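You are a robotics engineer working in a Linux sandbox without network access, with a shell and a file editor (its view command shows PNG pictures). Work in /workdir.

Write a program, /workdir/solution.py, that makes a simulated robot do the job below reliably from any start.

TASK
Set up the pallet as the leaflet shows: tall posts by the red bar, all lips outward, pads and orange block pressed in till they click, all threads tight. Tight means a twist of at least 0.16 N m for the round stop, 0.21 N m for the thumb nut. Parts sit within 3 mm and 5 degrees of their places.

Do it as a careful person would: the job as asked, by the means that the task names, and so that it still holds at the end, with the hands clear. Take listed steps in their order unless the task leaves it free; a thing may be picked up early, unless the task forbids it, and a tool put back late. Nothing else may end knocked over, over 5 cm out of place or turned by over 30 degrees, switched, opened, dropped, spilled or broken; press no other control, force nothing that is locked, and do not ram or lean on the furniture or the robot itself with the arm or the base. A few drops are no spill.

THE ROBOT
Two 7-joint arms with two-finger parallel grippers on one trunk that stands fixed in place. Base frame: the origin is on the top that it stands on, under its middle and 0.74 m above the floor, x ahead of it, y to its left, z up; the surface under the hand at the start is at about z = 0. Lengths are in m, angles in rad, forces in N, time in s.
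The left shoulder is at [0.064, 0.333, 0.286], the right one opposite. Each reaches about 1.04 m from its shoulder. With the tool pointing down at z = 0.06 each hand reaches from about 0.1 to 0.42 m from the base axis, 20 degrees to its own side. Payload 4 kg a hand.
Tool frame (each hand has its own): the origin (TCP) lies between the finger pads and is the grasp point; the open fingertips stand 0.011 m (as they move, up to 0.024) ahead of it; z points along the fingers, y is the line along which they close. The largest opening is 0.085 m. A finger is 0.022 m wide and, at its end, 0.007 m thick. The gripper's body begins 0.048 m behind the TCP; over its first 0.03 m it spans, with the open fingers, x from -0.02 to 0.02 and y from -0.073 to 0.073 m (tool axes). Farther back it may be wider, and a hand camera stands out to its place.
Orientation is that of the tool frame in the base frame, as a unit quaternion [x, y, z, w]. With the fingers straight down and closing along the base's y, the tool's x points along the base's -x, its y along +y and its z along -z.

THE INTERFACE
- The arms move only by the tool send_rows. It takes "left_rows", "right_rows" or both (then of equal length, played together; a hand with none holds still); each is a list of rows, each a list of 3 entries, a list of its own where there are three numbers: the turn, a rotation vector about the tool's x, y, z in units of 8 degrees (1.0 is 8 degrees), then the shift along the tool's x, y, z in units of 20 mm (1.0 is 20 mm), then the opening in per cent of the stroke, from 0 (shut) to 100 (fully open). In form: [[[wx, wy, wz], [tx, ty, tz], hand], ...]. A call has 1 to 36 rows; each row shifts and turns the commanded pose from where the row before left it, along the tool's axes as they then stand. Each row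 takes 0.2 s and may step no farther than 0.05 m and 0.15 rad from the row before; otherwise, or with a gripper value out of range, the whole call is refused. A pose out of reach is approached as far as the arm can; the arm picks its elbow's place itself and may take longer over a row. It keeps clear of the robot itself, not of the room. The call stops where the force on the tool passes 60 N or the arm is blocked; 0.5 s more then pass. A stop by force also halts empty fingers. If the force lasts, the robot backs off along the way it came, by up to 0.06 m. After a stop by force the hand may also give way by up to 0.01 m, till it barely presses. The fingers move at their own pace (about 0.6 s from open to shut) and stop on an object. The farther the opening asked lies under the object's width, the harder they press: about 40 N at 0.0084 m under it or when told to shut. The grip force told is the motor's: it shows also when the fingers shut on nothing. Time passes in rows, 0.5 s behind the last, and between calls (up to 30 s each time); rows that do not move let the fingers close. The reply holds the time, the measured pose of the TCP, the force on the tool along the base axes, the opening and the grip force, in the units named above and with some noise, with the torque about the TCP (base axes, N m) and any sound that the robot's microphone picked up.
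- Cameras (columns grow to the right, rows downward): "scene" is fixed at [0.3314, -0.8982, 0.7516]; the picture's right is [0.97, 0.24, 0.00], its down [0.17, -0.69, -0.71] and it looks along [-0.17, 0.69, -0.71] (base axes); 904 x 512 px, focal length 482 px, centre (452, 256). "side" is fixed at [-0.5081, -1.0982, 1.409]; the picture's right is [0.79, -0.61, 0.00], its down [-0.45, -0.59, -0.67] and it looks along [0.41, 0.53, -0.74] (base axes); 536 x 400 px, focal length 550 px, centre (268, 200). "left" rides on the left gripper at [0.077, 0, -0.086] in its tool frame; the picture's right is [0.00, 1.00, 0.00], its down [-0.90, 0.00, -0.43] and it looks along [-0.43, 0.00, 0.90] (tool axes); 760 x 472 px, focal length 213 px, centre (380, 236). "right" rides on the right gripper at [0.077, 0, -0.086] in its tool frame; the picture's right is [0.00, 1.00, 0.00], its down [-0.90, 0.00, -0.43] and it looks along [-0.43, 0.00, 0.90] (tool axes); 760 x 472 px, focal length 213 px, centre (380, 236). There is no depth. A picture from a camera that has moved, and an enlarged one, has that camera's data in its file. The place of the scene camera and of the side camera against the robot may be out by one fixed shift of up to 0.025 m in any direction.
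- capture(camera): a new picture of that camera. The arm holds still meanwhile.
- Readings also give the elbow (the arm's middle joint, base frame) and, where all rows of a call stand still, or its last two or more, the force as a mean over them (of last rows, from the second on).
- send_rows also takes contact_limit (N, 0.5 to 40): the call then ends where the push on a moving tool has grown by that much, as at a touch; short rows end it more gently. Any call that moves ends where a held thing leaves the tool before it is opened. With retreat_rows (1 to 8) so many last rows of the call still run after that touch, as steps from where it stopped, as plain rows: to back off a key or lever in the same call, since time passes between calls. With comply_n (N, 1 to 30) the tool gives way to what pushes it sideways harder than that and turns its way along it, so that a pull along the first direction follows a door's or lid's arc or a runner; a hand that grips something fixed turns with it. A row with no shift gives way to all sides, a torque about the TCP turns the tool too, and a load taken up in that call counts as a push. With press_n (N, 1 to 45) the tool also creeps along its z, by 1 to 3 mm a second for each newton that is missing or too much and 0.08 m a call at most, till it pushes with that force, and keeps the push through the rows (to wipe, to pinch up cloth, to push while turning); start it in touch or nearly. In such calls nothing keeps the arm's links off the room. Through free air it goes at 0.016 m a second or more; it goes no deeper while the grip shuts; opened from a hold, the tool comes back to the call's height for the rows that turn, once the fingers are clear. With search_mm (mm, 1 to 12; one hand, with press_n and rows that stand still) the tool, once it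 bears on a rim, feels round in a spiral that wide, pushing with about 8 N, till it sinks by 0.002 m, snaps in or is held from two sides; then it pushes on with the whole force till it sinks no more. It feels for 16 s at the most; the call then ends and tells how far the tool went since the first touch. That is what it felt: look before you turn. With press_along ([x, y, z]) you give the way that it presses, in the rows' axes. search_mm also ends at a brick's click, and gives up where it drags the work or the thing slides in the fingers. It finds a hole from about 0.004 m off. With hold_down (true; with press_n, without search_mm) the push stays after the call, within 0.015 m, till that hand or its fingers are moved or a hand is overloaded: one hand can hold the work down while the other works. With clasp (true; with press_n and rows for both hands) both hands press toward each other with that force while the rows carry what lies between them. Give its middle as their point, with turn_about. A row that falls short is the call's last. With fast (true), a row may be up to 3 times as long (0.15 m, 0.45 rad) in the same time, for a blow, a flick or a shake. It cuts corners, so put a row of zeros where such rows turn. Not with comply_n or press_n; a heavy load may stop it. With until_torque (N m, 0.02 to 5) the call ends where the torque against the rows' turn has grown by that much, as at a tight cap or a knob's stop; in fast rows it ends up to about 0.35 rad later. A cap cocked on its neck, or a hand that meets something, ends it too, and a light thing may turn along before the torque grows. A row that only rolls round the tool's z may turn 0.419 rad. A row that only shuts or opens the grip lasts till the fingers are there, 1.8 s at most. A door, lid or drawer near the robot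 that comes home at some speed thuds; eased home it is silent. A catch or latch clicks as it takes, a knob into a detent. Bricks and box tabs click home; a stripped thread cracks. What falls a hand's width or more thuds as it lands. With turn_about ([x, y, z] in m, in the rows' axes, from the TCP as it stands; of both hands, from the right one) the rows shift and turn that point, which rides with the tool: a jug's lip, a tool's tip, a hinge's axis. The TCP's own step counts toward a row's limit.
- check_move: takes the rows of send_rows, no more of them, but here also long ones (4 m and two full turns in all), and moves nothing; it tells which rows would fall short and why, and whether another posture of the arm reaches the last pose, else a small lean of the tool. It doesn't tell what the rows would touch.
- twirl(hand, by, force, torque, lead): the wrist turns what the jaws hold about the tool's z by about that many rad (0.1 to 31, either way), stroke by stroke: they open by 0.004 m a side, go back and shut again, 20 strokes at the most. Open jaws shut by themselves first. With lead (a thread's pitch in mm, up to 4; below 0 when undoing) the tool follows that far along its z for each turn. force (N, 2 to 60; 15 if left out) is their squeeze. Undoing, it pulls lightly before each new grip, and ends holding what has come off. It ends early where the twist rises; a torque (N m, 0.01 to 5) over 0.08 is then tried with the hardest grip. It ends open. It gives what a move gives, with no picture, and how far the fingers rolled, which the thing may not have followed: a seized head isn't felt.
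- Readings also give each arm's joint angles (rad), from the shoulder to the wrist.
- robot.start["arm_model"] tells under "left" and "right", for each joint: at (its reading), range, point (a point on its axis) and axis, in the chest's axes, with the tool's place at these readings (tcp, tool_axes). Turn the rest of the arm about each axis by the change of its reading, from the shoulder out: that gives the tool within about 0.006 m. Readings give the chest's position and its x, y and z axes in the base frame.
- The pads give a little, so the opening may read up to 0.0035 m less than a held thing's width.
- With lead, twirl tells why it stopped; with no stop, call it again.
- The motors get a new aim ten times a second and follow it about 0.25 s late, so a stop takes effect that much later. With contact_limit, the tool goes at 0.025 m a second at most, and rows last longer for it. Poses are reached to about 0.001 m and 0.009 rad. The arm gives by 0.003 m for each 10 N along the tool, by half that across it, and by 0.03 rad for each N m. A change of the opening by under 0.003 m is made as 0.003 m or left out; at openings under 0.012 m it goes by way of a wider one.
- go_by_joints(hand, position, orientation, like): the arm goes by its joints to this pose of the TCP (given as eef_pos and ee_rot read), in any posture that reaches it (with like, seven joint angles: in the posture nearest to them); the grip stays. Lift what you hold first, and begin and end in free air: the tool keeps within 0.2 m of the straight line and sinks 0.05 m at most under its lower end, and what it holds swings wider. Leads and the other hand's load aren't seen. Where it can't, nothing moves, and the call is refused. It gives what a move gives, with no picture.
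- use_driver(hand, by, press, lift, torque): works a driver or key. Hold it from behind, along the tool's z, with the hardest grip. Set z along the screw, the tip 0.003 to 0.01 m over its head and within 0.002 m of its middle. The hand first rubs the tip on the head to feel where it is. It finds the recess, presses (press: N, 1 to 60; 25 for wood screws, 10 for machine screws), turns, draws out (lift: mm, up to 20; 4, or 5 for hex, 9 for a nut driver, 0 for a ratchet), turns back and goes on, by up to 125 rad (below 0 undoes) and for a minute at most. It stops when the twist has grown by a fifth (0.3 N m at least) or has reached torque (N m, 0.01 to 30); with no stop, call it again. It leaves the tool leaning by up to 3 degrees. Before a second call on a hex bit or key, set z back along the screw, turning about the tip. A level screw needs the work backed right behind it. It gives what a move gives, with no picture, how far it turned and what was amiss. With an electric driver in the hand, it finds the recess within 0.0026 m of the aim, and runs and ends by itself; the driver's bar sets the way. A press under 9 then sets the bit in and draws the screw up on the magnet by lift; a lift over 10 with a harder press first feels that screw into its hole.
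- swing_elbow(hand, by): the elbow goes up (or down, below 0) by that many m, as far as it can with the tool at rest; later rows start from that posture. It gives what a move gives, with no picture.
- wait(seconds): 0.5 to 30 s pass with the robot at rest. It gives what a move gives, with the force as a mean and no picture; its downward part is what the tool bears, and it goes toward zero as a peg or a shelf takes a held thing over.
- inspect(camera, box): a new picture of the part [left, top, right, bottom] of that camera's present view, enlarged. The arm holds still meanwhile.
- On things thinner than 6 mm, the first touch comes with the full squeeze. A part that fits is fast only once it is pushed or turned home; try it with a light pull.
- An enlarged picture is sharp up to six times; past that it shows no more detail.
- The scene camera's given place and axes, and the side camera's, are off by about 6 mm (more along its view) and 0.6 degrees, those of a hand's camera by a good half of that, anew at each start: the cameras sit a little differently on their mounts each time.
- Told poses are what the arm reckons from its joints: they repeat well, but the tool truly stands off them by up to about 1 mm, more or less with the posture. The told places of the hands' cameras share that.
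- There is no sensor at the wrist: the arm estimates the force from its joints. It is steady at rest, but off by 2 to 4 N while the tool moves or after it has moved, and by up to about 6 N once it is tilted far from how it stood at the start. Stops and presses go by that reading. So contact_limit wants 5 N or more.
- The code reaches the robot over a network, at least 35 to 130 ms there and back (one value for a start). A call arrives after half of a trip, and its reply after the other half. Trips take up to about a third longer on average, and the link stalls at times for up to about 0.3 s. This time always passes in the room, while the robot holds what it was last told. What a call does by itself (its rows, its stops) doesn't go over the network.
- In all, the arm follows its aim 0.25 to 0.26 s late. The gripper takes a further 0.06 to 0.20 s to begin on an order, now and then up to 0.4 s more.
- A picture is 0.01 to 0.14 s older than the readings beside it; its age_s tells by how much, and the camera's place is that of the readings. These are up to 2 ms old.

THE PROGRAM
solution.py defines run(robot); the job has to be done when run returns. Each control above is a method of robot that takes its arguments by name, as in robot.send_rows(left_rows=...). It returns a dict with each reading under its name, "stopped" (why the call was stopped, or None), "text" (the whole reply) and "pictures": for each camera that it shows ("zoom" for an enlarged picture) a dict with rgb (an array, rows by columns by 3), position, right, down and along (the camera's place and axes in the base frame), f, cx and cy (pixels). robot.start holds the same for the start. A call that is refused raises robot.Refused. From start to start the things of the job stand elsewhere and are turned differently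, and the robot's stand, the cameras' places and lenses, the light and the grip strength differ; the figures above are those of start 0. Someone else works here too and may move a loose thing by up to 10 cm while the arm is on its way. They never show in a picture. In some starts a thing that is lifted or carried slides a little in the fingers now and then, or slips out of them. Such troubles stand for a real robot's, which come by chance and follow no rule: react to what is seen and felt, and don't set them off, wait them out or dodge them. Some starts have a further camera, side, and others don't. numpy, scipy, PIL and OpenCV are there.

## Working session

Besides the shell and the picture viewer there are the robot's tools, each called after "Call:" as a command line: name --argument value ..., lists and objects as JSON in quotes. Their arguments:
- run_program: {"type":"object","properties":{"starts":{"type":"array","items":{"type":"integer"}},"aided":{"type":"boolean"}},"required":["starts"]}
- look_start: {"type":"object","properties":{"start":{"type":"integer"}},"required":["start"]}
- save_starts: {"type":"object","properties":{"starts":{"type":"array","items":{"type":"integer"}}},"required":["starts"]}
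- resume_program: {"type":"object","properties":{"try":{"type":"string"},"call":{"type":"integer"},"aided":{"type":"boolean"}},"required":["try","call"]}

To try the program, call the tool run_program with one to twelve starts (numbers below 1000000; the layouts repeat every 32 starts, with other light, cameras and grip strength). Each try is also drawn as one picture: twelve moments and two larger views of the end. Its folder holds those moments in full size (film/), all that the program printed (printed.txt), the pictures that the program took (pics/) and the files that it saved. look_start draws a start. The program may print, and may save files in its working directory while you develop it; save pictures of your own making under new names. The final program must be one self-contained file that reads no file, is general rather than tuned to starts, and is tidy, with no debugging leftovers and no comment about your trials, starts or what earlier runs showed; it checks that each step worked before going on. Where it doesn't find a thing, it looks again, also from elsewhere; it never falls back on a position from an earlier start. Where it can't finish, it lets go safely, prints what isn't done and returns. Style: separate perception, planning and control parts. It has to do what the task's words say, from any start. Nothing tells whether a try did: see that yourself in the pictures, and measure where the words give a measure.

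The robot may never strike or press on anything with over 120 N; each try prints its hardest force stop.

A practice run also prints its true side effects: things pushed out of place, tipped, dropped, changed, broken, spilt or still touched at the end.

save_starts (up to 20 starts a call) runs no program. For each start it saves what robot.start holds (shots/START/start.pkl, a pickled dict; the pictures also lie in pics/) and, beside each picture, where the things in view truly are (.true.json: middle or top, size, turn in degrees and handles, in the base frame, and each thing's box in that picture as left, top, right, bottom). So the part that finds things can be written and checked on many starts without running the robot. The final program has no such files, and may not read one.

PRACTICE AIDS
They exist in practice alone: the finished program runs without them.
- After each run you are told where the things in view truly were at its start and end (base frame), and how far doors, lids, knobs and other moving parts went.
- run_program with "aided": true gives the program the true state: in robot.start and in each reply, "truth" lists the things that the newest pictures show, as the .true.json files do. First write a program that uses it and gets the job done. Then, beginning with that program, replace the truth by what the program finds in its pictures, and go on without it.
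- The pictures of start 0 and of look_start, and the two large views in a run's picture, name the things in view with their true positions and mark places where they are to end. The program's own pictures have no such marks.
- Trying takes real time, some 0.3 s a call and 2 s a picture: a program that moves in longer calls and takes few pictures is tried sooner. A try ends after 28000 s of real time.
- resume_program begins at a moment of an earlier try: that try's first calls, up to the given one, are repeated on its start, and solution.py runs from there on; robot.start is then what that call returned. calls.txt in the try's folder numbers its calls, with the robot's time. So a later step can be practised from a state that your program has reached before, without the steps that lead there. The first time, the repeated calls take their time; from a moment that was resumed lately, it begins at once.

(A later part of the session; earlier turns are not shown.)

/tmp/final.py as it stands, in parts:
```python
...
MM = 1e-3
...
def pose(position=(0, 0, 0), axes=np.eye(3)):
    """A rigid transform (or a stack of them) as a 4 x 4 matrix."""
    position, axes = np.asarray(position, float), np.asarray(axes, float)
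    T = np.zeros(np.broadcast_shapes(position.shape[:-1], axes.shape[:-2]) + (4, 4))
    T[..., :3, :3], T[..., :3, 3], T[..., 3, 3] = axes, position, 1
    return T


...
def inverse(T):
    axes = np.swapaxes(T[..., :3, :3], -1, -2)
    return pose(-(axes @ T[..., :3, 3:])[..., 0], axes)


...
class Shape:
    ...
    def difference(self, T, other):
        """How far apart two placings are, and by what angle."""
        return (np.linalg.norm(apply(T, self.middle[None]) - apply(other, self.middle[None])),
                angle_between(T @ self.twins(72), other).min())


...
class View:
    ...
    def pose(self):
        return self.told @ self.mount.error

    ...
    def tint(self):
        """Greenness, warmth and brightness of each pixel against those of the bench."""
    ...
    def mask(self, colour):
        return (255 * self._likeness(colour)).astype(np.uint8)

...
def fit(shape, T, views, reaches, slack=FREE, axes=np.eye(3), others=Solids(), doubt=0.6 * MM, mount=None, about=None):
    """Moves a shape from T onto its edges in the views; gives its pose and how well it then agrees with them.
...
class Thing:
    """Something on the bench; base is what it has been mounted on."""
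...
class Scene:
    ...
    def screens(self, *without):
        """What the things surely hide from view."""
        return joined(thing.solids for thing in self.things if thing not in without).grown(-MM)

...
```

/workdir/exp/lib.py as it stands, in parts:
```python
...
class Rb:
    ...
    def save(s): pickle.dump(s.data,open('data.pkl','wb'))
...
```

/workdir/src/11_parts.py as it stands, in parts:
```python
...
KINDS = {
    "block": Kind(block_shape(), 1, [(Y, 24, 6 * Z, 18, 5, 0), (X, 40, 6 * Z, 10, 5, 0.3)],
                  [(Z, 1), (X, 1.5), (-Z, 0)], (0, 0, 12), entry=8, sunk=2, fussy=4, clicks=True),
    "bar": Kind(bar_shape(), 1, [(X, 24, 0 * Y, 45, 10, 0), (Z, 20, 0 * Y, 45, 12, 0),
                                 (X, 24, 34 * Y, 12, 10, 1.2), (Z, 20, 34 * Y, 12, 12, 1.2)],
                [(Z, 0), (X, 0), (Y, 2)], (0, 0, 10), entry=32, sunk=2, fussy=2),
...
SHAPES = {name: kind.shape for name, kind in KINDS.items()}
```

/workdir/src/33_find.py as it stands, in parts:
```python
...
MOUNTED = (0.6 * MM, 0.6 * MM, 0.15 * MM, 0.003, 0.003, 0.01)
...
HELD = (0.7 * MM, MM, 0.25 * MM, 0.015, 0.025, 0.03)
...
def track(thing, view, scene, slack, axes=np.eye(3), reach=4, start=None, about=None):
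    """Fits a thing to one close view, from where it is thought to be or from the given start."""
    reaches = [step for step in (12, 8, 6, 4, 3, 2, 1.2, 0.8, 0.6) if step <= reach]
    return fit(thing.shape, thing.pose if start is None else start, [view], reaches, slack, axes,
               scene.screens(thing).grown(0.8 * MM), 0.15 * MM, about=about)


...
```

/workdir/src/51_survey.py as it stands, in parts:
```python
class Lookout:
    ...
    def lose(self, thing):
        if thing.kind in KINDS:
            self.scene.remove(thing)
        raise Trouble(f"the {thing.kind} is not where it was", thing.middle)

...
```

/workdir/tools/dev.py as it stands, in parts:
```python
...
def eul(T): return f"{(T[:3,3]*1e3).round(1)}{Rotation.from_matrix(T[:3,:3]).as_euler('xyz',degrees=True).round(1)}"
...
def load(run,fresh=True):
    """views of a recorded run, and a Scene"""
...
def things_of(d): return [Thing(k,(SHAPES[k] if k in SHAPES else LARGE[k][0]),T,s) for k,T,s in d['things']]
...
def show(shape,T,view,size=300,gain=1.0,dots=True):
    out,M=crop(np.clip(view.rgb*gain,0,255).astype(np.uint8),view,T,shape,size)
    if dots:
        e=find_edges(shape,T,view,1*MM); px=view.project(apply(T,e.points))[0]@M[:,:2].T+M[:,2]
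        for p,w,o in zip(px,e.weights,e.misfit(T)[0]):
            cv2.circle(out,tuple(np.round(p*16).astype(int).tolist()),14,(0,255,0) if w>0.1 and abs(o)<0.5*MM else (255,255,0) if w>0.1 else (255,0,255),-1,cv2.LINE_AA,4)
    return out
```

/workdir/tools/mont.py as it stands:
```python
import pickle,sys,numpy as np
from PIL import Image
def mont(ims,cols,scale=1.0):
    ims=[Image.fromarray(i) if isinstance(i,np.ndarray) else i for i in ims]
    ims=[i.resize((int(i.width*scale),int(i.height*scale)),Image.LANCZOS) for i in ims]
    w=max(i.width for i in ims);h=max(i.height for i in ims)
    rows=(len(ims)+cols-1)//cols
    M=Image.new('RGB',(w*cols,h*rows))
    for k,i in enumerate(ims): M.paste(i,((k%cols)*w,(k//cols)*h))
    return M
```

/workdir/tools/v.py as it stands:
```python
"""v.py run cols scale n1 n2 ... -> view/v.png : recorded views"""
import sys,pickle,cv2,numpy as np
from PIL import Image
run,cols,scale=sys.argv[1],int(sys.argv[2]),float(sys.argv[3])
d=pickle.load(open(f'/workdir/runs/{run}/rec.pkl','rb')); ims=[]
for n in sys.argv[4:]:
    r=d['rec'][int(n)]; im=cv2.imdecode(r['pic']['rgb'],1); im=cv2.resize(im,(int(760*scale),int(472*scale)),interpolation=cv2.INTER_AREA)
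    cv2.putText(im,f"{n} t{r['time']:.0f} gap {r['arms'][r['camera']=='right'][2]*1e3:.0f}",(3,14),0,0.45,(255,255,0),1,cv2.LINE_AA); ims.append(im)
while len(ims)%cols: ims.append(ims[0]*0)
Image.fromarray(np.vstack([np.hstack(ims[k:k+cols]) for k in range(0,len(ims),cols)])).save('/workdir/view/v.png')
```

Call:
run_program --starts '[63,64,65,66,67,68,69,70,71,72]'

```text
start 63: the program ran to its end; ended at 1882 s after 983 calls; force stops 0; side effects: none; picture: runs/037_start63/film.png
truly, at the start (base frame, m): pallet deck middle [0.333, 0.224, 0.03], turned -93.0 degrees; tall post middle [0.411, 0.641, 0.042], turned -41.0 degrees; tall post middle [0.342, 0.468, 0.042], turned 79.0 degrees; short post middle [0.174, 0.676, 0.019], turned -171.0 degrees; short post middle [0.138, 0.487, 0.037], turned -105.0 degrees; end bar middle [0.273, -0.002, 0.023], turned -67.0 degrees; rest pad middle [0.097, 0.141, 0.009], turned 122.0 degrees; rest pad middle [0.091, 0.022, 0.009], turned 112.0 degrees; rest pad middle [0.089, -0.057, 0.009], turned -135.0 degrees; rest pad middle [0.252, -0.289, 0.009], turned 66.0 degrees; data block middle [0.42, -0.209, 0.01], turned 12.0 degrees; round stop middle [0.436, -0.157, 0.017], turned -33.0 degrees; thumb nut middle [0.171, 0.144, 0.009], turned -115.0 degrees; thumb nut middle [0.166, -0.222, 0.009], turned -140.0 degrees; dowels bin middle [0.663, 0.66, 0.363], turned -90.0 degrees; leaflet middle [0.578, 0.145, 0.133], turned -82.0 degrees
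truly, at the end (base frame, m): pallet deck middle [0.333, 0.225, 0.03], turned -93.0 degrees; tall post middle [0.393, 0.29, 0.056], turned -93.0 degrees; tall post middle [0.281, 0.296, 0.056], turned 87.0 degrees; short post middle [0.274, 0.176, 0.045], turned 87.0 degrees; short post middle [0.386, 0.17, 0.045], turned -93.0 degrees; end bar middle [0.341, 0.352, 0.036], turned 86.0 degrees; rest pad middle [0.39, 0.29, 0.08], turned -172.0 degrees; rest pad middle [0.383, 0.17, 0.058], turned -14.0 degrees; rest pad middle [0.277, 0.176, 0.058], turned 50.0 degrees; rest pad middle [0.284, 0.296, 0.08], turned -128.0 degrees; data block middle [0.334, 0.233, 0.028], turned -93.0 degrees; round stop middle [0.326, 0.113, 0.056], turned -7.0 degrees; thumb nut middle [0.313, 0.354, 0.054], turned -173.0 degrees; thumb nut middle [0.369, 0.351, 0.054], turned -37.0 degrees; bushes bin middle [0.663, -0.26, 0.363], turned -90.0 degrees
The pallet is set up.

start 64: the program ran to its end; ended at 1648 s after 783 calls; force stops 0; side effects: none; picture: runs/037_start64/film.png
truly, at the start (base frame, m): pallet deck middle [0.325, -0.088, 0.03], turned -95.0 degrees; tall post middle [0.482, 0.314, 0.017], turned 55.0 degrees; tall post middle [0.349, 0.183, 0.048], turned -98.0 degrees; short post middle [0.136, 0.194, 0.031], turned -44.0 degrees; short post middle [0.259, 0.196, 0.037], turned -98.0 degrees; end bar middle [0.327, -0.313, 0.024], turned 5.0 degrees; rest pad middle [0.228, -0.33, 0.015], turned -90.0 degrees; rest pad middle [0.228, -0.38, 0.015], turned -90.0 degrees; rest pad middle [0.228, -0.43, 0.015], turned -90.0 degrees; rest pad middle [0.248, -0.557, 0.009], turned -8.0 degrees; data block middle [0.455, -0.547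, 0.01], turned -139.0 degrees; round stop middle [0.445, -0.419, 0.018], turned 101.0 degrees; thumb nut middle [0.191, -0.227, 0.009], turned 69.0 degrees; thumb nut middle [0.341, -0.458, 0.022], turned 129.0 degrees; leaflet middle [0.552, -0.104, 0.133], turned -87.0 degrees; bushes bin middle [0.663, -0.56, 0.363], turned -90.0 degrees
truly, at the end (base frame, m): pallet deck middle [0.324, -0.088, 0.03], turned -95.0 degrees; tall post middle [0.274, -0.016, 0.056], turned 85.0 degrees; tall post middle [0.386, -0.025, 0.056], turned -95.0 degrees; short post middle [0.265, -0.136, 0.045], turned 85.0 degrees; short post middle [0.376, -0.145, 0.045], turned -95.0 degrees; end bar middle [0.335, 0.039, 0.036], turned -95.0 degrees; rest pad middle [0.383, -0.025, 0.08], turned 91.0 degrees; rest pad middle [0.373, -0.145, 0.058], turned 173.0 degrees; rest pad middle [0.268, -0.136, 0.058], turned -2.0 degrees; rest pad middle [0.277, -0.016, 0.08], turned 33.0 degrees; data block middle [0.325, -0.08, 0.028], turned -94.0 degrees; round stop middle [0.315, -0.2, 0.056], turned 99.0 degrees; thumb nut middle [0.363, 0.037, 0.054], turned 51.0 degrees; thumb nut middle [0.307, 0.042, 0.054], turned 93.0 degrees; dowels bin middle [0.663, 0.36, 0.363], turned -90.0 degrees; bushes bin middle [0.663, -0.56, 0.363], turned -90.0 degrees
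The pallet is set up.

start 65: the program ran to its end; ended at 1707 s after 797 calls; force stops 0; side effects: none; picture: runs/037_start65/film.png
truly, at the start (base frame, m): pallet deck middle [0.25, 0.089, 0.03], turned 6.0 degrees; tall post middle [0.387, 0.444, 0.048], turned -93.0 degrees; tall post middle [0.385, 0.235, 0.042], turned -125.0 degrees; short post middle [0.202, 0.416, 0.031], turned -144.0 degrees; short post middle [0.263, 0.242, 0.031], turned -104.0 degrees; end bar middle [0.355, -0.088, 0.024], turned -96.0 degrees; rest pad middle [0.156, -0.082, 0.009], turned -41.0 degrees; rest pad middle [0.258, -0.126, 0.015], turned -96.0 degrees; rest pad middle [0.137, -0.133, 0.009], turned -61.0 degrees; rest pad middle [0.071, -0.144, 0.009], turned 160.0 degrees; data block middle [0.28, -0.377, 0.01], turned 70.0 degrees; round stop middle [0.345, -0.14, 0.031], turned 147.0 degrees; thumb nut middle [0.228, -0.349, 0.009], turned -116.0 degrees; thumb nut middle [0.411, -0.322, 0.009], turned 165.0 degrees; bushes bin middle [0.663, -0.36, 0.363], turned -90.0 degrees; leaflet middle [0.587, 0.11, 0.133], turned -91.0 degrees
truly, at the end (base frame, m): pallet deck middle [0.25, 0.088, 0.03], turned 6.0 degrees; tall post middle [0.177, 0.137, 0.056], turned 6.0 degrees; tall post middle [0.188, 0.025, 0.056], turned -174.0 degrees; short post middle [0.296, 0.149, 0.045], turned 6.0 degrees; short post middle [0.308, 0.038, 0.045], turned -174.0 degrees; end bar middle [0.123, 0.075, 0.036], turned -174.0 degrees; rest pad middle [0.177, 0.134, 0.08], turned 179.0 degrees; rest pad middle [0.308, 0.041, 0.058], turned 64.0 degrees; rest pad middle [0.188, 0.028, 0.08], turned -72.0 degrees; rest pad middle [0.297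, 0.146, 0.058], turned 156.0 degrees; data block middle [0.242, 0.087, 0.028], turned -174.0 degrees; round stop middle [0.362, 0.1, 0.056], turned 39.0 degrees; thumb nut middle [0.126, 0.047, 0.054], turned -120.0 degrees; thumb nut middle [0.12, 0.102, 0.054], turned 60.0 degrees; bushes bin middle [0.663, -0.36, 0.363], turned -90.0 degrees; dowels bin middle [0.663, 0.56, 0.363], turned -90.0 degrees
The pallet is set up.

start 66: the program ran to its end; ended at 1667 s after 770 calls; force stops 0; side effects: none; picture: runs/037_start66/film.png
truly, at the start (base frame, m): pallet deck middle [0.285, 0.206, 0.03], turned -82.0 degrees; tall post middle [0.37, 0.64, 0.042], turned -126.0 degrees; tall post middle [0.357, 0.442, 0.048], turned -86.0 degrees; short post middle [0.228, 0.612, 0.031], turned 12.0 degrees; short post middle [0.057, 0.48, 0.031], turned -145.0 degrees; end bar middle [0.326, -0.013, 0.024], turned -111.0 degrees; rest pad middle [0.168, -0.036, 0.009], turned 100.0 degrees; rest pad middle [0.179, 0.017, 0.009], turned 27.0 degrees; rest pad middle [0.118, -0.093, 0.009], turned -43.0 degrees; rest pad middle [0.125, -0.143, 0.009], turned 21.0 degrees; data block middle [0.186, -0.245, 0.01], turned 47.0 degrees; round stop middle [0.415, -0.022, 0.018], turned 34.0 degrees; thumb nut middle [0.416, -0.124, 0.009], turned 157.0 degrees; thumb nut middle [0.142, 0.134, 0.009], turned 160.0 degrees; post holder middle [0.308, 0.484, 0.009], turned -86.0 degrees; leaflet middle [0.564, 0.246, 0.133], turned -83.0 degrees
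truly, at the end (base frame, m): pallet deck middle [0.285, 0.206, 0.03], turned -81.0 degrees; tall post middle [0.331, 0.282, 0.056], turned -81.0 degrees; tall post middle [0.22, 0.266, 0.056], turned 99.0 degrees; short post middle [0.348, 0.163, 0.045], turned -81.0 degrees; short post middle [0.237, 0.147, 0.045], turned 99.0 degrees; end bar middle [0.266, 0.333, 0.036], turned 99.0 degrees; rest pad middle [0.24, 0.147, 0.058], turned 171.0 degrees; rest pad middle [0.223, 0.266, 0.08], turned -91.0 degrees; rest pad middle [0.328, 0.281, 0.08], turned -155.0 degrees; rest pad middle [0.345, 0.163, 0.058], turned 110.0 degrees; data block middle [0.284, 0.214, 0.028], turned -81.0 degrees; round stop middle [0.302, 0.096, 0.056], turned -111.0 degrees; thumb nut middle [0.238, 0.329, 0.054], turned 102.0 degrees; thumb nut middle [0.294, 0.337, 0.054], turned 102.0 degrees; bushes bin middle [0.663, -0.26, 0.363], turned -90.0 degrees
The pallet is set up.

start 67: the program ran to its end; ended at 1704 s after 812 calls; force stops 0; side effects: none; picture: runs/037_start67/film.png
truly, at the start (base frame, m): pallet deck middle [0.323, -0.175, 0.03], turned -92.0 degrees; tall post middle [0.143, 0.22, 0.042], turned -125.0 degrees; tall post middle [0.335, 0.045, 0.048], turned -90.0 degrees; short post middle [0.117, 0.147, 0.031], turned -175.0 degrees; short post middle [0.076, -0.128, 0.031], turned 76.0 degrees; end bar middle [0.341, -0.42, 0.024], turned -84.0 degrees; rest pad middle [0.166, -0.296, 0.009], turned -105.0 degrees; rest pad middle [0.255, -0.476, 0.015], turned -84.0 degrees; rest pad middle [0.203, -0.559, 0.009], turned -6.0 degrees; rest pad middle [0.174, -0.682, 0.009], turned 123.0 degrees; data block middle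 [0.331, -0.693, 0.01], turned 27.0 degrees; round stop middle [0.156, -0.497, 0.018], turned -167.0 degrees; thumb nut middle [0.157, -0.233, 0.009], turned 157.0 degrees; thumb nut middle [0.387, -0.487, 0.022], turned -137.0 degrees; post holder middle [0.29, 0.09, 0.009], turned -90.0 degrees; leaflet middle [0.58, -0.122, 0.133], turned -92.0 degrees
truly, at the end (base frame, m): pallet deck middle [0.322, -0.174, 0.03], turned -92.0 degrees; tall post middle [0.38, -0.108, 0.056], turned -92.0 degrees; tall post middle [0.268, -0.104, 0.056], turned 88.0 degrees; short post middle [0.375, -0.228, 0.045], turned -92.0 degrees; short post middle [0.263, -0.224, 0.045], turned 88.0 degrees; end bar middle [0.327, -0.046, 0.036], turned 88.0 degrees; rest pad middle [0.271, -0.104, 0.08], turned 109.0 degrees; rest pad middle [0.372, -0.228, 0.058], turned 4.0 degrees; rest pad middle [0.266, -0.224, 0.058], turned -77.0 degrees; rest pad middle [0.377, -0.108, 0.08], turned -59.0 degrees; data block middle [0.322, -0.166, 0.028], turned 88.0 degrees; round stop middle [0.317, -0.286, 0.056], turned -40.0 degrees; thumb nut middle [0.298, -0.045, 0.054], turned -75.0 degrees; thumb nut middle [0.354, -0.047, 0.054], turned 16.0 degrees; dowels bin middle [0.663, 0.26, 0.363], turned -90.0 degrees
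The pallet is set up.

start 68: the program ran to its end; ended at 2193 s after 1122 calls; force stops 0; side effects: none; picture: runs/037_start68/film.png
truly, at the start (base frame, m): pallet deck middle [0.226, 0.16, 0.03], turned -98.0 degrees; tall post middle [0.237, 0.606, 0.042], turned 87.0 degrees; tall post middle [0.406, 0.481, 0.019], turned 121.0 degrees; short post middle [0.034, 0.472, 0.031], turned 69.0 degrees; short post middle [0.19, 0.398, 0.037], turned -92.0 degrees; end bar middle [0.308, -0.064, 0.024], turned 35.0 degrees; rest pad middle [0.139, -0.045, 0.009], turned 54.0 degrees; rest pad middle [0.052, -0.138, 0.009], turned 64.0 degrees; rest pad middle [0.178, -0.18, 0.015], turned -90.0 degrees; rest pad middle [0.207, -0.331, 0.009], turned 124.0 degrees; data block middle [0.259, -0.345, 0.01], turned 158.0 degrees; round stop middle [0.334, -0.291, 0.018], turned -120.0 degrees; thumb nut middle [0.108, -0.229, 0.009], turned 49.0 degrees; thumb nut middle [0.357, -0.142, 0.009], turned 83.0 degrees; leaflet middle [0.519, 0.181, 0.133], turned -105.0 degrees; bushes bin middle [0.613, -0.31, 0.363], turned -90.0 degrees
truly, at the end (base frame, m): pallet deck middle [0.226, 0.161, 0.03], turned -99.0 degrees; tall post middle [0.292, 0.22, 0.056], turned -99.0 degrees; tall post middle [0.18, 0.237, 0.056], turned 81.0 degrees; short post middle [0.162, 0.118, 0.045], turned 81.0 degrees; short post middle [0.273, 0.101, 0.045], turned -99.0 degrees; end bar middle [0.245, 0.288, 0.036], turned 81.0 degrees; rest pad middle [0.165, 0.117, 0.058], turned -177.0 degrees; rest pad middle [0.289, 0.22, 0.08], turned 132.0 degrees; rest pad middle [0.27, 0.101, 0.058], turned -92.0 degrees; rest pad middle [0.183, 0.236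, 0.08], turned 2.0 degrees; data block middle [0.227, 0.169, 0.028], turned 81.0 degrees; round stop middle [0.209, 0.05, 0.056], turned -22.0 degrees; thumb nut middle [0.217, 0.292, 0.054], turned -92.0 degrees; thumb nut middle [0.273, 0.283, 0.054], turned -138.0 degrees; bushes bin middle [0.613, -0.31, 0.363], turned -90.0 degrees; dowels bin middle [0.613, 0.61, 0.363], turned -90.0 degrees
The pallet is set up.

start 69: the program ran to its end; ended at 1649 s after 790 calls; force stops 0; side effects: none; picture: runs/037_start69/film.png
truly, at the start (base frame, m): pallet deck middle [0.311, 0.116, 0.03], turned 103.0 degrees; tall post middle [0.413, 0.531, 0.017], turned -120.0 degrees; tall post middle [0.445, 0.352, 0.042], turned 55.0 degrees; short post middle [0.276, 0.547, 0.031], turned 2.0 degrees; short post middle [0.244, 0.34, 0.037], turned -89.0 degrees; end bar middle [0.338, -0.179, 0.024], turned -131.0 degrees; rest pad middle [0.125, -0.042, 0.009], turned -5.0 degrees; rest pad middle [0.267, -0.223, 0.015], turned -80.0 degrees; rest pad middle [0.075, -0.129, 0.009], turned -32.0 degrees; rest pad middle [0.038, -0.252, 0.009], turned -94.0 degrees; data block middle [0.401, -0.295, 0.016], turned -80.0 degrees; round stop middle [0.169, -0.348, 0.018], turned -10.0 degrees; thumb nut middle [0.239, -0.135, 0.012], turned 132.0 degrees; thumb nut middle [0.223, -0.218, 0.009], turned -53.0 degrees; leaflet middle [0.598, 0.137, 0.133], turned -86.0 degrees; pad board middle [0.333, -0.238, 0.007], turned -80.0 degrees
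truly, at the end (base frame, m): pallet deck middle [0.311, 0.115, 0.03], turned 103.0 degrees; tall post middle [0.38, 0.061, 0.056], turned -77.0 degrees; tall post middle [0.271, 0.037, 0.056], turned 103.0 degrees; short post middle [0.354, 0.178, 0.045], turned -77.0 degrees; short post middle [0.244, 0.154, 0.045], turned 103.0 degrees; end bar middle [0.339, -0.01, 0.036], turned -77.0 degrees; rest pad middle [0.377, 0.06, 0.08], turned 166.0 degrees; rest pad middle [0.247, 0.154, 0.058], turned 23.0 degrees; rest pad middle [0.274, 0.037, 0.08], turned -112.0 degrees; rest pad middle [0.351, 0.177, 0.058], turned -163.0 degrees; data block middle [0.312, 0.107, 0.028], turned -78.0 degrees; round stop middle [0.286, 0.224, 0.056], turned -171.0 degrees; thumb nut middle [0.366, -0.004, 0.054], turned -64.0 degrees; thumb nut middle [0.311, -0.016, 0.054], turned -63.0 degrees; bushes bin middle [0.663, -0.36, 0.363], turned -90.0 degrees; dowels bin middle [0.663, 0.56, 0.363], turned -90.0 degrees
The pallet is set up.

start 70: the program ran to its end; ended at 1825 s after 848 calls; force stops 0; side effects: none; picture: runs/037_start70/film.png
truly, at the start (base frame, m): pallet deck middle [0.228, 0.107, 0.03], turned 165.0 degrees; tall post middle [0.282, 0.529, 0.019], turned 26.0 degrees; tall post middle [0.38, 0.339, 0.048], turned -72.0 degrees; short post middle [0.181, 0.47, 0.017], turned 124.0 degrees; short post middle [0.138, 0.279, 0.031], turned 33.0 degrees; end bar middle [0.365, -0.197, 0.024], turned -104.0 degrees; rest pad middle [0.314, -0.062, 0.009], turned -120.0 degrees; rest pad middle [0.228, -0.23, 0.015], turned -90.0 degrees; rest pad middle [0.127, -0.274, 0.009], turned -89.0 degrees; rest pad middle [0.229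, -0.414, 0.009], turned -79.0 degrees; data block middle [0.315, -0.42, 0.01], turned 180.0 degrees; round stop middle [0.15, -0.21, 0.018], turned 22.0 degrees; thumb nut middle [0.224, -0.305, 0.022], turned 114.0 degrees; thumb nut middle [0.435, -0.26, 0.009], turned -120.0 degrees; bushes bin middle [0.663, -0.41, 0.363], turned -90.0 degrees; leaflet middle [0.592, 0.137, 0.133], turned -79.0 degrees
truly, at the end (base frame, m): pallet deck middle [0.228, 0.107, 0.03], turned 165.0 degrees; tall post middle [0.308, 0.143, 0.056], turned -15.0 degrees; tall post middle [0.279, 0.035, 0.056], turned 165.0 degrees; short post middle [0.192, 0.175, 0.045], turned -15.0 degrees; short post middle [0.164, 0.066, 0.045], turned 165.0 degrees; end bar middle [0.352, 0.074, 0.036], turned -14.0 degrees; rest pad middle [0.307, 0.141, 0.08], turned -175.0 degrees; rest pad middle [0.191, 0.172, 0.058], turned -43.0 degrees; rest pad middle [0.165, 0.069, 0.058], turned 83.0 degrees; data block middle [0.236, 0.105, 0.028], turned 165.0 degrees; round stop middle [0.12, 0.135, 0.056], turned -1.0 degrees; thumb nut middle [0.344, 0.047, 0.054], turned -55.0 degrees; thumb nut middle [0.359, 0.101, 0.054], turned -140.0 degrees; bushes bin middle [0.663, -0.41, 0.363], turned -90.0 degrees; dowels bin middle [0.663, 0.51, 0.363], turned -90.0 degrees
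The pallet is set up.

start 71: the program ran to its end; ended at 2656 s after 1320 calls; force stops 0; side effects: none; picture: runs/037_start71/film.png
truly, at the start (base frame, m): pallet deck middle [0.229, -0.004, 0.03], turned -76.0 degrees; tall post middle [0.35, 0.51, 0.019], turned -6.0 degrees; tall post middle [0.483, 0.32, 0.019], turned -78.0 degrees; short post middle [0.149, 0.416, 0.019], turned -105.0 degrees; short post middle [0.277, 0.287, 0.037], turned -81.0 degrees; end bar middle [0.32, -0.233, 0.024], turned -90.0 degrees; rest pad middle [0.167, -0.253, 0.009], turned -1.0 degrees; rest pad middle [0.228, -0.28, 0.015], turned -90.0 degrees; rest pad middle [0.14, -0.349, 0.009], turned -52.0 degrees; rest pad middle [0.184, -0.345, 0.009], turned -136.0 degrees; data block middle [0.308, -0.423, 0.01], turned 172.0 degrees; round stop middle [0.278, -0.477, 0.018], turned -111.0 degrees; thumb nut middle [0.405, -0.429, 0.009], turned -31.0 degrees; thumb nut middle [0.189, -0.436, 0.009], turned -19.0 degrees; bushes bin middle [0.663, -0.46, 0.363], turned -90.0 degrees; leaflet middle [0.515, 0.001, 0.133], turned -96.0 degrees
truly, at the end (base frame, m): pallet deck middle [0.229, -0.004, 0.03], turned -75.0 degrees; tall post middle [0.265, 0.076, 0.056], turned -75.0 degrees; tall post middle [0.157, 0.047, 0.056], turned 105.0 degrees; short post middle [0.188, -0.069, 0.045], turned 105.0 degrees; short post middle [0.301, -0.039, 0.05], turned -75.0 degrees; end bar middle [0.196, 0.12, 0.036], turned 105.0 degrees; rest pad middle [0.16, 0.048, 0.08], turned -23.0 degrees; rest pad middle [0.191, -0.068, 0.058], turned -177.0 degrees; rest pad middle [0.301, -0.039, 0.063], turned -42.0 degrees; rest pad middle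 [0.262, 0.075, 0.08], turned -114.0 degrees; data block middle [0.227, 0.004, 0.028], turned -75.0 degrees; round stop middle [0.258, -0.112, 0.056], turned 42.0 degrees; thumb nut middle [0.169, 0.112, 0.054], turned 117.0 degrees; thumb nut middle [0.223, 0.127, 0.054], turned 159.0 degrees; bushes bin middle [0.663, -0.46, 0.363], turned -90.0 degrees; dowels bin middle [0.663, 0.46, 0.363], turned -90.0 degrees
Stopped: the pad could not be mounted.
Not mounted: pad.

start 72: the program ran to its end; ended at 1624 s after 776 calls; force stops 0; side effects: none; picture: runs/037_start72/film.png
truly, at the start (base frame, m): pallet deck middle [0.243, 0.1, 0.03], turned -76.0 degrees; tall post middle [0.441, 0.531, 0.042], turned -91.0 degrees; tall post middle [0.432, 0.323, 0.042], turned -125.0 degrees; short post middle [0.264, 0.539, 0.031], turned -45.0 degrees; short post middle [0.245, 0.345, 0.037], turned -90.0 degrees; end bar middle [0.317, -0.146, 0.024], turned -90.0 degrees; rest pad middle [0.225, -0.143, 0.015], turned -90.0 degrees; rest pad middle [0.016, -0.078, 0.009], turned 166.0 degrees; rest pad middle [0.115, -0.181, 0.009], turned -36.0 degrees; rest pad middle [0.166, -0.328, 0.009], turned 100.0 degrees; data block middle [0.274, -0.39, 0.01], turned -48.0 degrees; round stop middle [0.417, -0.273, 0.018], turned -131.0 degrees; thumb nut middle [0.145, -0.307, 0.009], turned 138.0 degrees; thumb nut middle [0.424, -0.112, 0.009], turned -22.0 degrees; leaflet middle [0.599, 0.07, 0.133], turned -85.0 degrees; bushes bin middle [0.663, -0.36, 0.363], turned -90.0 degrees
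truly, at the end (base frame, m): pallet deck middle [0.243, 0.1, 0.03], turned -76.0 degrees; tall post middle [0.281, 0.179, 0.056], turned -76.0 degrees; tall post middle [0.173, 0.153, 0.056], turned 104.0 degrees; short post middle [0.202, 0.036, 0.045], turned 104.0 degrees; short post middle [0.31, 0.063, 0.045], turned -76.0 degrees; end bar middle [0.212, 0.225, 0.036], turned -76.0 degrees; rest pad middle [0.176, 0.153, 0.08], turned 48.0 degrees; rest pad middle [0.308, 0.063, 0.058], turned -88.0 degrees; rest pad middle [0.278, 0.179, 0.08], turned 35.0 degrees; rest pad middle [0.205, 0.037, 0.058], turned -165.0 degrees; data block middle [0.241, 0.108, 0.028], turned 104.0 degrees; round stop middle [0.27, -0.009, 0.056], turned 112.0 degrees; thumb nut middle [0.185, 0.218, 0.054], turned 121.0 degrees; thumb nut middle [0.239, 0.231, 0.054], turned -59.0 degrees; bushes bin middle [0.663, -0.36, 0.363], turned -90.0 degrees; dowels bin middle [0.663, 0.56, 0.363], turned -90.0 degrees
The pallet is set up.
```

```bash
cd /workdir; export PYTHONPATH=$PYTHONPATH:tools OMP_NUM_THREADS=1; python3 tools/lg.py '037_start*' | grep -E "^##|TROUBLE|shove|dump|gone" | cut -c1-90 | awk '/start71/{s=1} /start72/{s=0} !s' | tr '\n' ';' | sed 's/TROUBLE//g; s/is not where it was/lost/g'; echo; grep "there? pad" runs/037_start70/log.txt | tail -4; python3 tools/lg.py '037_start71' -a | grep -E "=====|TROUBLE" | cut -c1-80 | tr '\n' ';'
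```

```text
## 037_start63;312  bar the bar lost;358  bar the bar lost;466  bar the bar has shifted;## 037_start64;## 037_start65;260  block the block lost;## 037_start66;## 037_start67;243  block the block has shifted;1391  pad the pad has shifted;1534  pad the pad has shifted;1588  pad the pad has shifted;## 037_start68;1407  tall post the tall post lost;1717  short post the short post has shifted;1739  short post the short post has shifted;## 037_start69;1307  short post the short post lost;## 037_start70;260  block the block lost;## 037_start72;946  stop the stop has shifted;
1820s/911 there? pad 33 33
1820s/911 there? pad 73 74
1820s/911 there? pad 39 45
1820s/911 there? pad 4 23
187 ===== block;222 TROUBLE block the block has shifted;306 TROUBLE block the block is not where it was;392 ===== bar;441 ===== nut;749 ===== nut;1041 ===== stop;1286 ===== tall post;1387 ===== tall post;1482 ===== short post;1532 ===== short post;1660 ===== pad;1702 ===== pad;1745 ===== pad;1786 ===== pad;1830 TROUBLE pad the pad is not where it was;1859 TROUBLE pad the pad is not where it was;1910 TROUBLE pad the pad is not where it was;1988 TROUBLE pad the pad is not where it was;2067 TROUBLE pad the pad is not where it was;2143 TROUBLE pad the pad is not where it was;2188 TROUBLE pad the pad is not where it was;2233 TROUBLE pad the pad is not where it was;2276 TROUBLE pad the pad is not where it was;2325 TROUBLE pad the pad is not where it was;2369 TROUBLE pad the pad is not where it was;2419 TROUBLE pad the pad is not where it was;2463 TROUBLE pad the pad is not where it was;2541 TROUBLE pad the pad is not where it was;2589 TROUBLE pad the pad is not where it was;2633 TROUBLE pad the pad is not where it was;
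```

```bash
cd /workdir; export PYTHONPATH=$PYTHONPATH:tools OMP_NUM_THREADS=1; python3 tools/lg.py '037_start71' 1500 1990 -a | cut -c1-170 | grep -v -E "twirl|there\? [^sp]|there\? post|there\? pad board|flips|from |hop .*None|spots|descent|firm" | awk '($1<1661 && $1>1590)|| $1>1785' | head -60; python3 tools/lg.py '037_start70' -a | grep "on seat pad" | cut -c1-90
```

```text
1594 gripped short post 34.0 [1.41 0.47 0.1] 32.5
1597 in hand 0.91 182 [-0.7 -1.1 -0.1 2.3 -3.5 -3.9] 34.0
1612 in hand 0.95 183 [0.9 0.2 0. -0.6 2.8 1.7] 34.0
1615 put [0.2 0.4 -0. -1.3 -5.8 8.5] [0.4 -0.2 0.5]
1619 plan left Station cost 4.2 grasp [0. 8.8 43.6][180. 45. 90.] 0.5 pick 1.3
1633 gripped short post 34.0 [1.02 1.28 1.72] 32.7
1636 in hand 0.93 188 [0.1 -1.1 -0.3 -4.6 15.6 -1.2] 34.0
1647 in hand 0.89 189 [-0.4 0.4 -0.5 -0.1 22.9 5.3] 34.0
1647 locate deck 0.82 190 [1.6 -1.4 0.4 0. -0.9 -0.7]
1650 in hand 0.88 191 [0. -0.2 -0. -2.3 -1.3 -3.1] 34.0
1650 locate deck 0.89 191 [0.2 0.2 0. 0.2 0.1 2.7]
1653 press 7 {} off [0.4 -0.2 -0.2] [-0.59 -0.33 0.84] None
1656 press 7 {} off [0.4 -0.3 -0.2] [-1.78 0.68 5.02] None
1660 locate deck 0.88 192 [-0.2 0.1 0.2 -0.1 -0.2 -0.1]
1660 on seat short post 0.86 192 [0. -0.1 0.2 -0.6 1.7 -5.]
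1660 ===== pad
1660 plan left Station cost 2.0 grasp [0. 4. 26.8][180. 0. 90.] 0.2 pick 0.8
1786 locate deck 0.87 213 [-0.1 -0.4 0.1 -0.2 -0.2 0.2]
1786 locate post 0.85 [-0.2 0.2 -0. -1.4 -0. -0.]
1786 on seat pad 0.81 213 [-0. 0. 0.5 -1.7 -0.6 -1833.]
1786 ===== pad
1786 plan left Station cost 5.5 grasp [0. -3.8 29.2][180. 30. -90.] 1.0 pick 0.6
1803 gripped pad 16.8 [1.8 1.69 1.64] 33.0
1807 in hand 0.9 216 [-0.7 -0.5 -0. -0.1 1. -0.1] 16.8
1811 in hand 0.68 217 [0.2 0.3 0. -0.3 -3.4 0.5] 16.8
1811 locate deck 0.88 218 [0.2 -0.1 0.1 0.1 -0.3 0.7]
1811 locate post 0.84 [0. -0.1 -0. 1. -0. 0.5]
1814 in hand 0.65 219 [4.6 -0. 5.9 0.4 206.4 0.2] 17.6
1814 locate deck 0.9 219 [-0.2 0.1 0.1 0.1 -0.7 -0.4]
1814 locate post 0.85 [0.1 0. -0. 0.1 -0.1 -1.]
1818 press 7 {} off [-0. 0.1 -3.7] [2.6 1.17 3.19] None
1820 press 7 {} off [0.2 0.1 -4.7] [2.64 0.79 8.68] None
1823 press 20 {} off [-1. -1.1 -6.7] [-0.58 4.46 20.23] None
1825 press 30 {} off [-1.9 -0.7 -7.6] [-2.88 5.5 30.86] snap None
1830 locate deck 0.9 220 [0.4 -0.1 0.1 -0. -0.3 1.7]
1830 locate post 0.56 [0.1 0.3 -0. -0.3 0.5 -0.2]
1830 on seat pad 0.0 220 [0. 0. 0. -0. 0. 2879.8]
1830 TROUBLE pad the pad is not where it was
1847 there? stop 243 315
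1847 there? pad 70 71
1847 there? short post 320 341
1847 there? pad 0 0
1847 there? short post 218 316
1847 there? pad 130 137
1859 found pad 0.83 [299.7 -39.3 62.2][10.6 3.7 87.5] [223, 224, 225]
1859 shove None
1859 TROUBLE pad the pad is not where it was
1890 there? stop 283 339
1890 there? pad 135 139
1890 there? short post 290 315
1890 there? pad 123 128
1890 there? short post 235 424
1890 there? pad 131 137
1910 found pad 0.79 [299.8 -39.6 62.1][10.8 4.4 86.4] [228, 229]
1910 shove None
1910 TROUBLE pad the pad is not where it was
1942 there? stop 637 735
1942 there? pad 32 35
1942 there? short post 745 803
1942 there? pad 239 245
1613 on seat pad 0.85 178 [0. -0.1 0.5 0.1 0.1 -1833.3]
1662 on seat pad 0.9 185 [0. -0.2 1.6 -0.1 -1.4 2356.7]
1684 on seat pad 0.81 186 [-0.1 0.2 0.8 -1.9 -0.6 -0.4]
1733 on seat pad 0.86 193 [-0.2 0. -0.4 -0.9 -2. -1047.2]
1797 on seat pad 0.75 200 [-0.1 0. 0.1 0.3 -0.1 -1309.]
```

```bash
cd /workdir; export PYTHONPATH=$PYTHONPATH:tools OMP_NUM_THREADS=1; python3 tools/v.py 037_start71 3 0.6 217 218 219 220 223 224;  python3 tools/lg.py '037_start71' 1806 1815 -a | cut -c1-150 | grep -E "firm|hand"
```

```text
1807 in hand 0.9 216 [-0.7 -0.5 -0. -0.1 1. -0.1] 16.8
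1811 firm 0.68 0.2 slid 0.7 [-0.2 -0.4 -0.4]
1811 in hand 0.68 217 [0.2 0.3 0. -0.3 -3.4 0.5] 16.8
1814 firm 0.45 0.3 slid 0.65 [1. 0.3 -7.4]
1814 in hand 0.65 219 [4.6 -0. 5.9 0.4 206.4 0.2] 17.6
```

View /workdir/view/v.png

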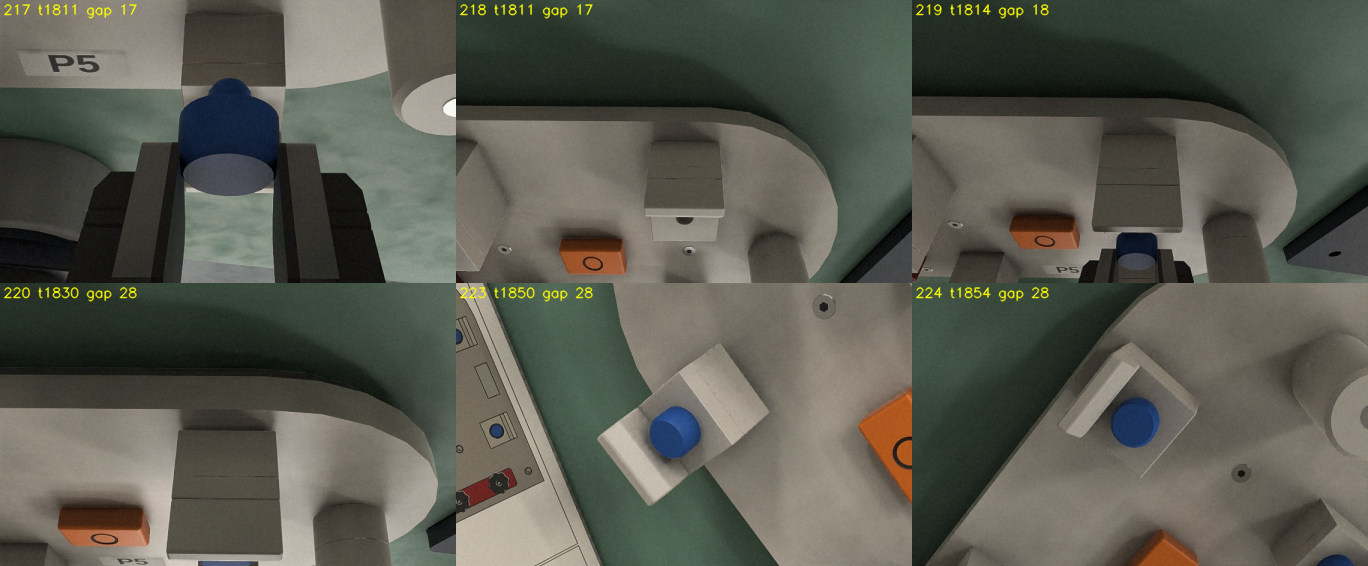

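```bash
cd /workdir; export PYTHONPATH=$PYTHONPATH:tools OMP_NUM_THREADS=1; cat > /tmp/t.py <<'E'
exec(open('/workdir/tools/dev.py').read())
from PIL import Image
views,sc,d=load('037_start71',False)
sh=SHAPES['pad']; G=pose(np.array([0,-3.8,29.2])*MM,Rotation.from_euler('xyz',[180,30,-90],degrees=True).as_matrix())
ims=[]
sc.things=[t for t in things_of(d) if t.kind!='pad']
hold=inverse(G)
for k in (216,217,219):
    v=views[k]; q,tool,gap=v.arms[0]; th=Thing('pad',sh,tool@hold)
    T,s=track(th,v,sc,HELD,tool[:3,:3],2); print(k,s,eul(T))
    if k<219: hold=inverse(tool)@T
    ims.append(show(sh,T,v,300,1.8))
    if k==219: ims.append(show(sh,T,v,300,1.8,False))
Image.fromarray(np.hstack(ims)).save('/workdir/view/v.png')
E
python3 /tmp/t.py; grep -h "locate post" runs/03[2347]_start*/log.txt | awk '{print $4}' | sort -n | awk '{a[NR]=$1} END {print NR, a[1],a[2],a[3],a[4],a[5],a[6],a[10],a[int(NR/20)],a[int(NR/2)]}'
```

```text
216 0.9087377337199448 [ 138.9 -350.    72.6][ 0.3 -0.  93. ]
217 0.6838127356435553 [292.7 -41.6 123.9][  0.1  -0.  104.7]
219 0.467755745640602 [292.  -41.2  68.7][  0.2  -0.  104.7]
422 0.56 0.63 0.71 0.72 0.72 0.72 0.73 0.76 0.85
```

View /workdir/view/v.png

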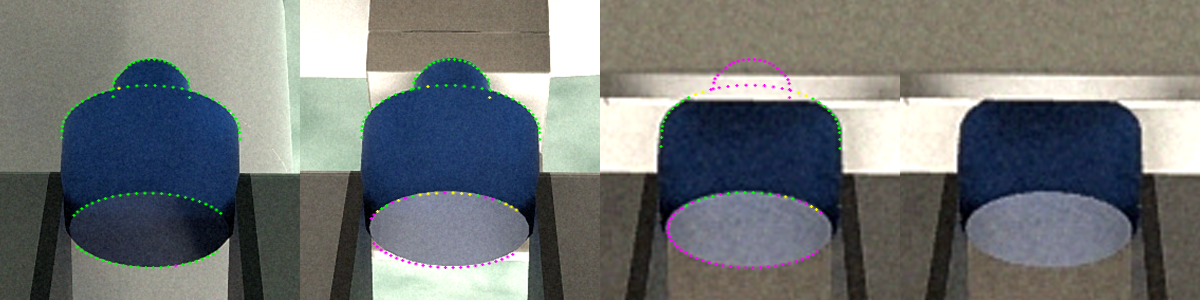

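```bash
cd /workdir; export PYTHONPATH=$PYTHONPATH:tools OMP_NUM_THREADS=1; cat > /tmp/t.py <<'E'
exec(open('/workdir/tools/dev.py').read())
import re
def log(*a): pass
# hover views with big changes
for f in sorted(glob.glob('/workdir/runs/03[2347]*/log.txt')):
    L=open(f).read().split('\n')
    for i,l in enumerate(L[:-1]):
        m=re.search(r'in hand ([\d.]+) (\d+) \[([^\]]*)\]',l)
        if m and f'{m.group(2)} [' in L[i+1] and 'locate deck' in L[i+1]:
            v=np.array(m.group(3).split(),float)
            if np.linalg.norm(v[:3])>2 or np.linalg.norm(v[3:])>70 or float(m.group(1))<0.6: print(f[14:25],[x for x in L[:i] if 'gripped' in x][-1].split('gripped')[1][:10],m.group(1),v)
views,sc,d=load('037_start71',False)
for k,px in ((217,(380,290)),(219,(375,435))):
    views[k-1].tint(); t=views[k].tint(); print(k,t[px[1],px[0]],views[k].rgb[px[1],px[0]],views[k].mask('blue')[px[1],px[0]],views[k].mount.bench)
E
python3 /tmp/t.py; cat > /tmp/askew.py <<'E'
exec(open('/workdir/tools/dev.py').read())
import re
def log(*a): pass
rows=[]
for f in sorted(glob.glob('/workdir/runs/03[347]*/log.txt')):
    run=f.split('/')[-2]
    if run=='034_start61': continue
    L=open(f).read().split('\n'); views,sc,d=load(run,False); sc.bench=d['bench']; sc.things=things_of(d)
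    t0=int([l for l in L if 'on seat' in l][-1].split('s/')[0])
    groups=[[v for v in views if v.time>t0+1]] if run!='037_start71' else [[v for v in views if a<v.time<b] for a,b in((1831,1848),(1860,1891),(1911,1943))]
    for vs in groups:
      for t in sc.things:
        if t.kind in KINDS:
            o=sc.screens(t)
            T,s=fit(t.shape,t.pose,vs,(6,4,2.5,1.5),others=o); T0,s0=fit(t.shape,t.pose,vs,(1.5,1.5),MOUNTED,others=o)
            a,u=t.shape.difference(T,t.pose); rows.append((s-s0,run,t.kind,round(s0,2),round(s,2),round(a*1e3,1),round(u,3)))
rows.sort(reverse=True); print(len(rows))
for r in rows[:14]: print(r[1:])
print([r[1:] for r in rows if (r[5]>2.5 or r[6]>0.07) and 'post' in r[2]])
E
time python3 /tmp/askew.py 2>&1 | sed 's/np.float64//g' | cut -c1-900
```

```text
032_start17  stop 34.8 0.9 [ 2.7 -0.3  3.6  1.4 72.5 -3.5]
033_start46  bar 24.0  0.95 [-0.4 -0.1  4.   1.3 -5.8  4.2]
037_start71  block 40. 0.5 [ 0.3  0.3  0.  -0.5  6.1 -1.7]
037_start71  pad 16.8  0.65 [  4.6  -0.    5.9   0.4 206.4   0.2]
217 [-0.256 -0.075 -0.145] [75 76 86] 0 [ 0.21 -0.06  4.55]
219 [-0.236 -0.11   0.287] [67 70 78] 12 [ 0.2   -0.033  4.052]
374
('037_start72', 'nut', (0.54), (0.88), (1.3), (0.284))
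('033_start48', 'nut', (0.59), (0.9), (0.8), (0.311))
('034_start59', 'nut', (0.46), (0.74), (1.5), (0.259))
('033_start44', 'nut', (0.58), (0.86), (0.4), (0.318))
('037_start71', 'nut', (0.65), (0.9), (0.5), (0.176))
('037_start72', 'nut', (0.63), (0.88), (1.5), (0.273))
('034_start58', 'nut', (0.56), (0.81), (1.3), (0.237))
('034_start58', 'nut', (0.59), (0.83), (1.8), (0.284))
('037_start67', 'nut', (0.64), (0.87), (0.5), (0.248))
('037_start63', 'nut', (0.48), (0.71), (2.5), (0.355))
('033_start44', 'nut', (0.6), (0.83), (0.6), (0.231))
('033_start48', 'nut', (0.61), (0.82), (0.8), (0.209))
('037_start70', 'nut', (0.65), (0.85), (3.5), (0.145))
('034_start58', 'bar', (0.57), (0.76), (1.1), (0.03))
[('033_start46', 'tall post', (0.76), (0.8), (1.5), (0.099)), ('037_start71', 'short post', (0.56), (0.6), (1.9), (0.16)), ('037_start71', 'short post', (0.55), (0.58), (3.1), (0.085)), ('034_start59', 'tall post', (0.83), (0.83), (2.8), (0.07)), ('037_start70', 'short post', (0.7), (0.67), (2.6), (0.021)), ('037_start71', 'tall post', (0.71), (0.68), (4.9), (0.061)), ('037_start71', 'short post', (0.41), (0.37), (1.8), (0.094)), ('037_start72', 'short post', (0.8), (0.61), (0.9), (0.183)), ('037_start68', 'tall post', (0.89), (0.66), (0.9), (0.093))]
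real	0m21.461s
user	0m20.679s
sys	0m0.722s
```

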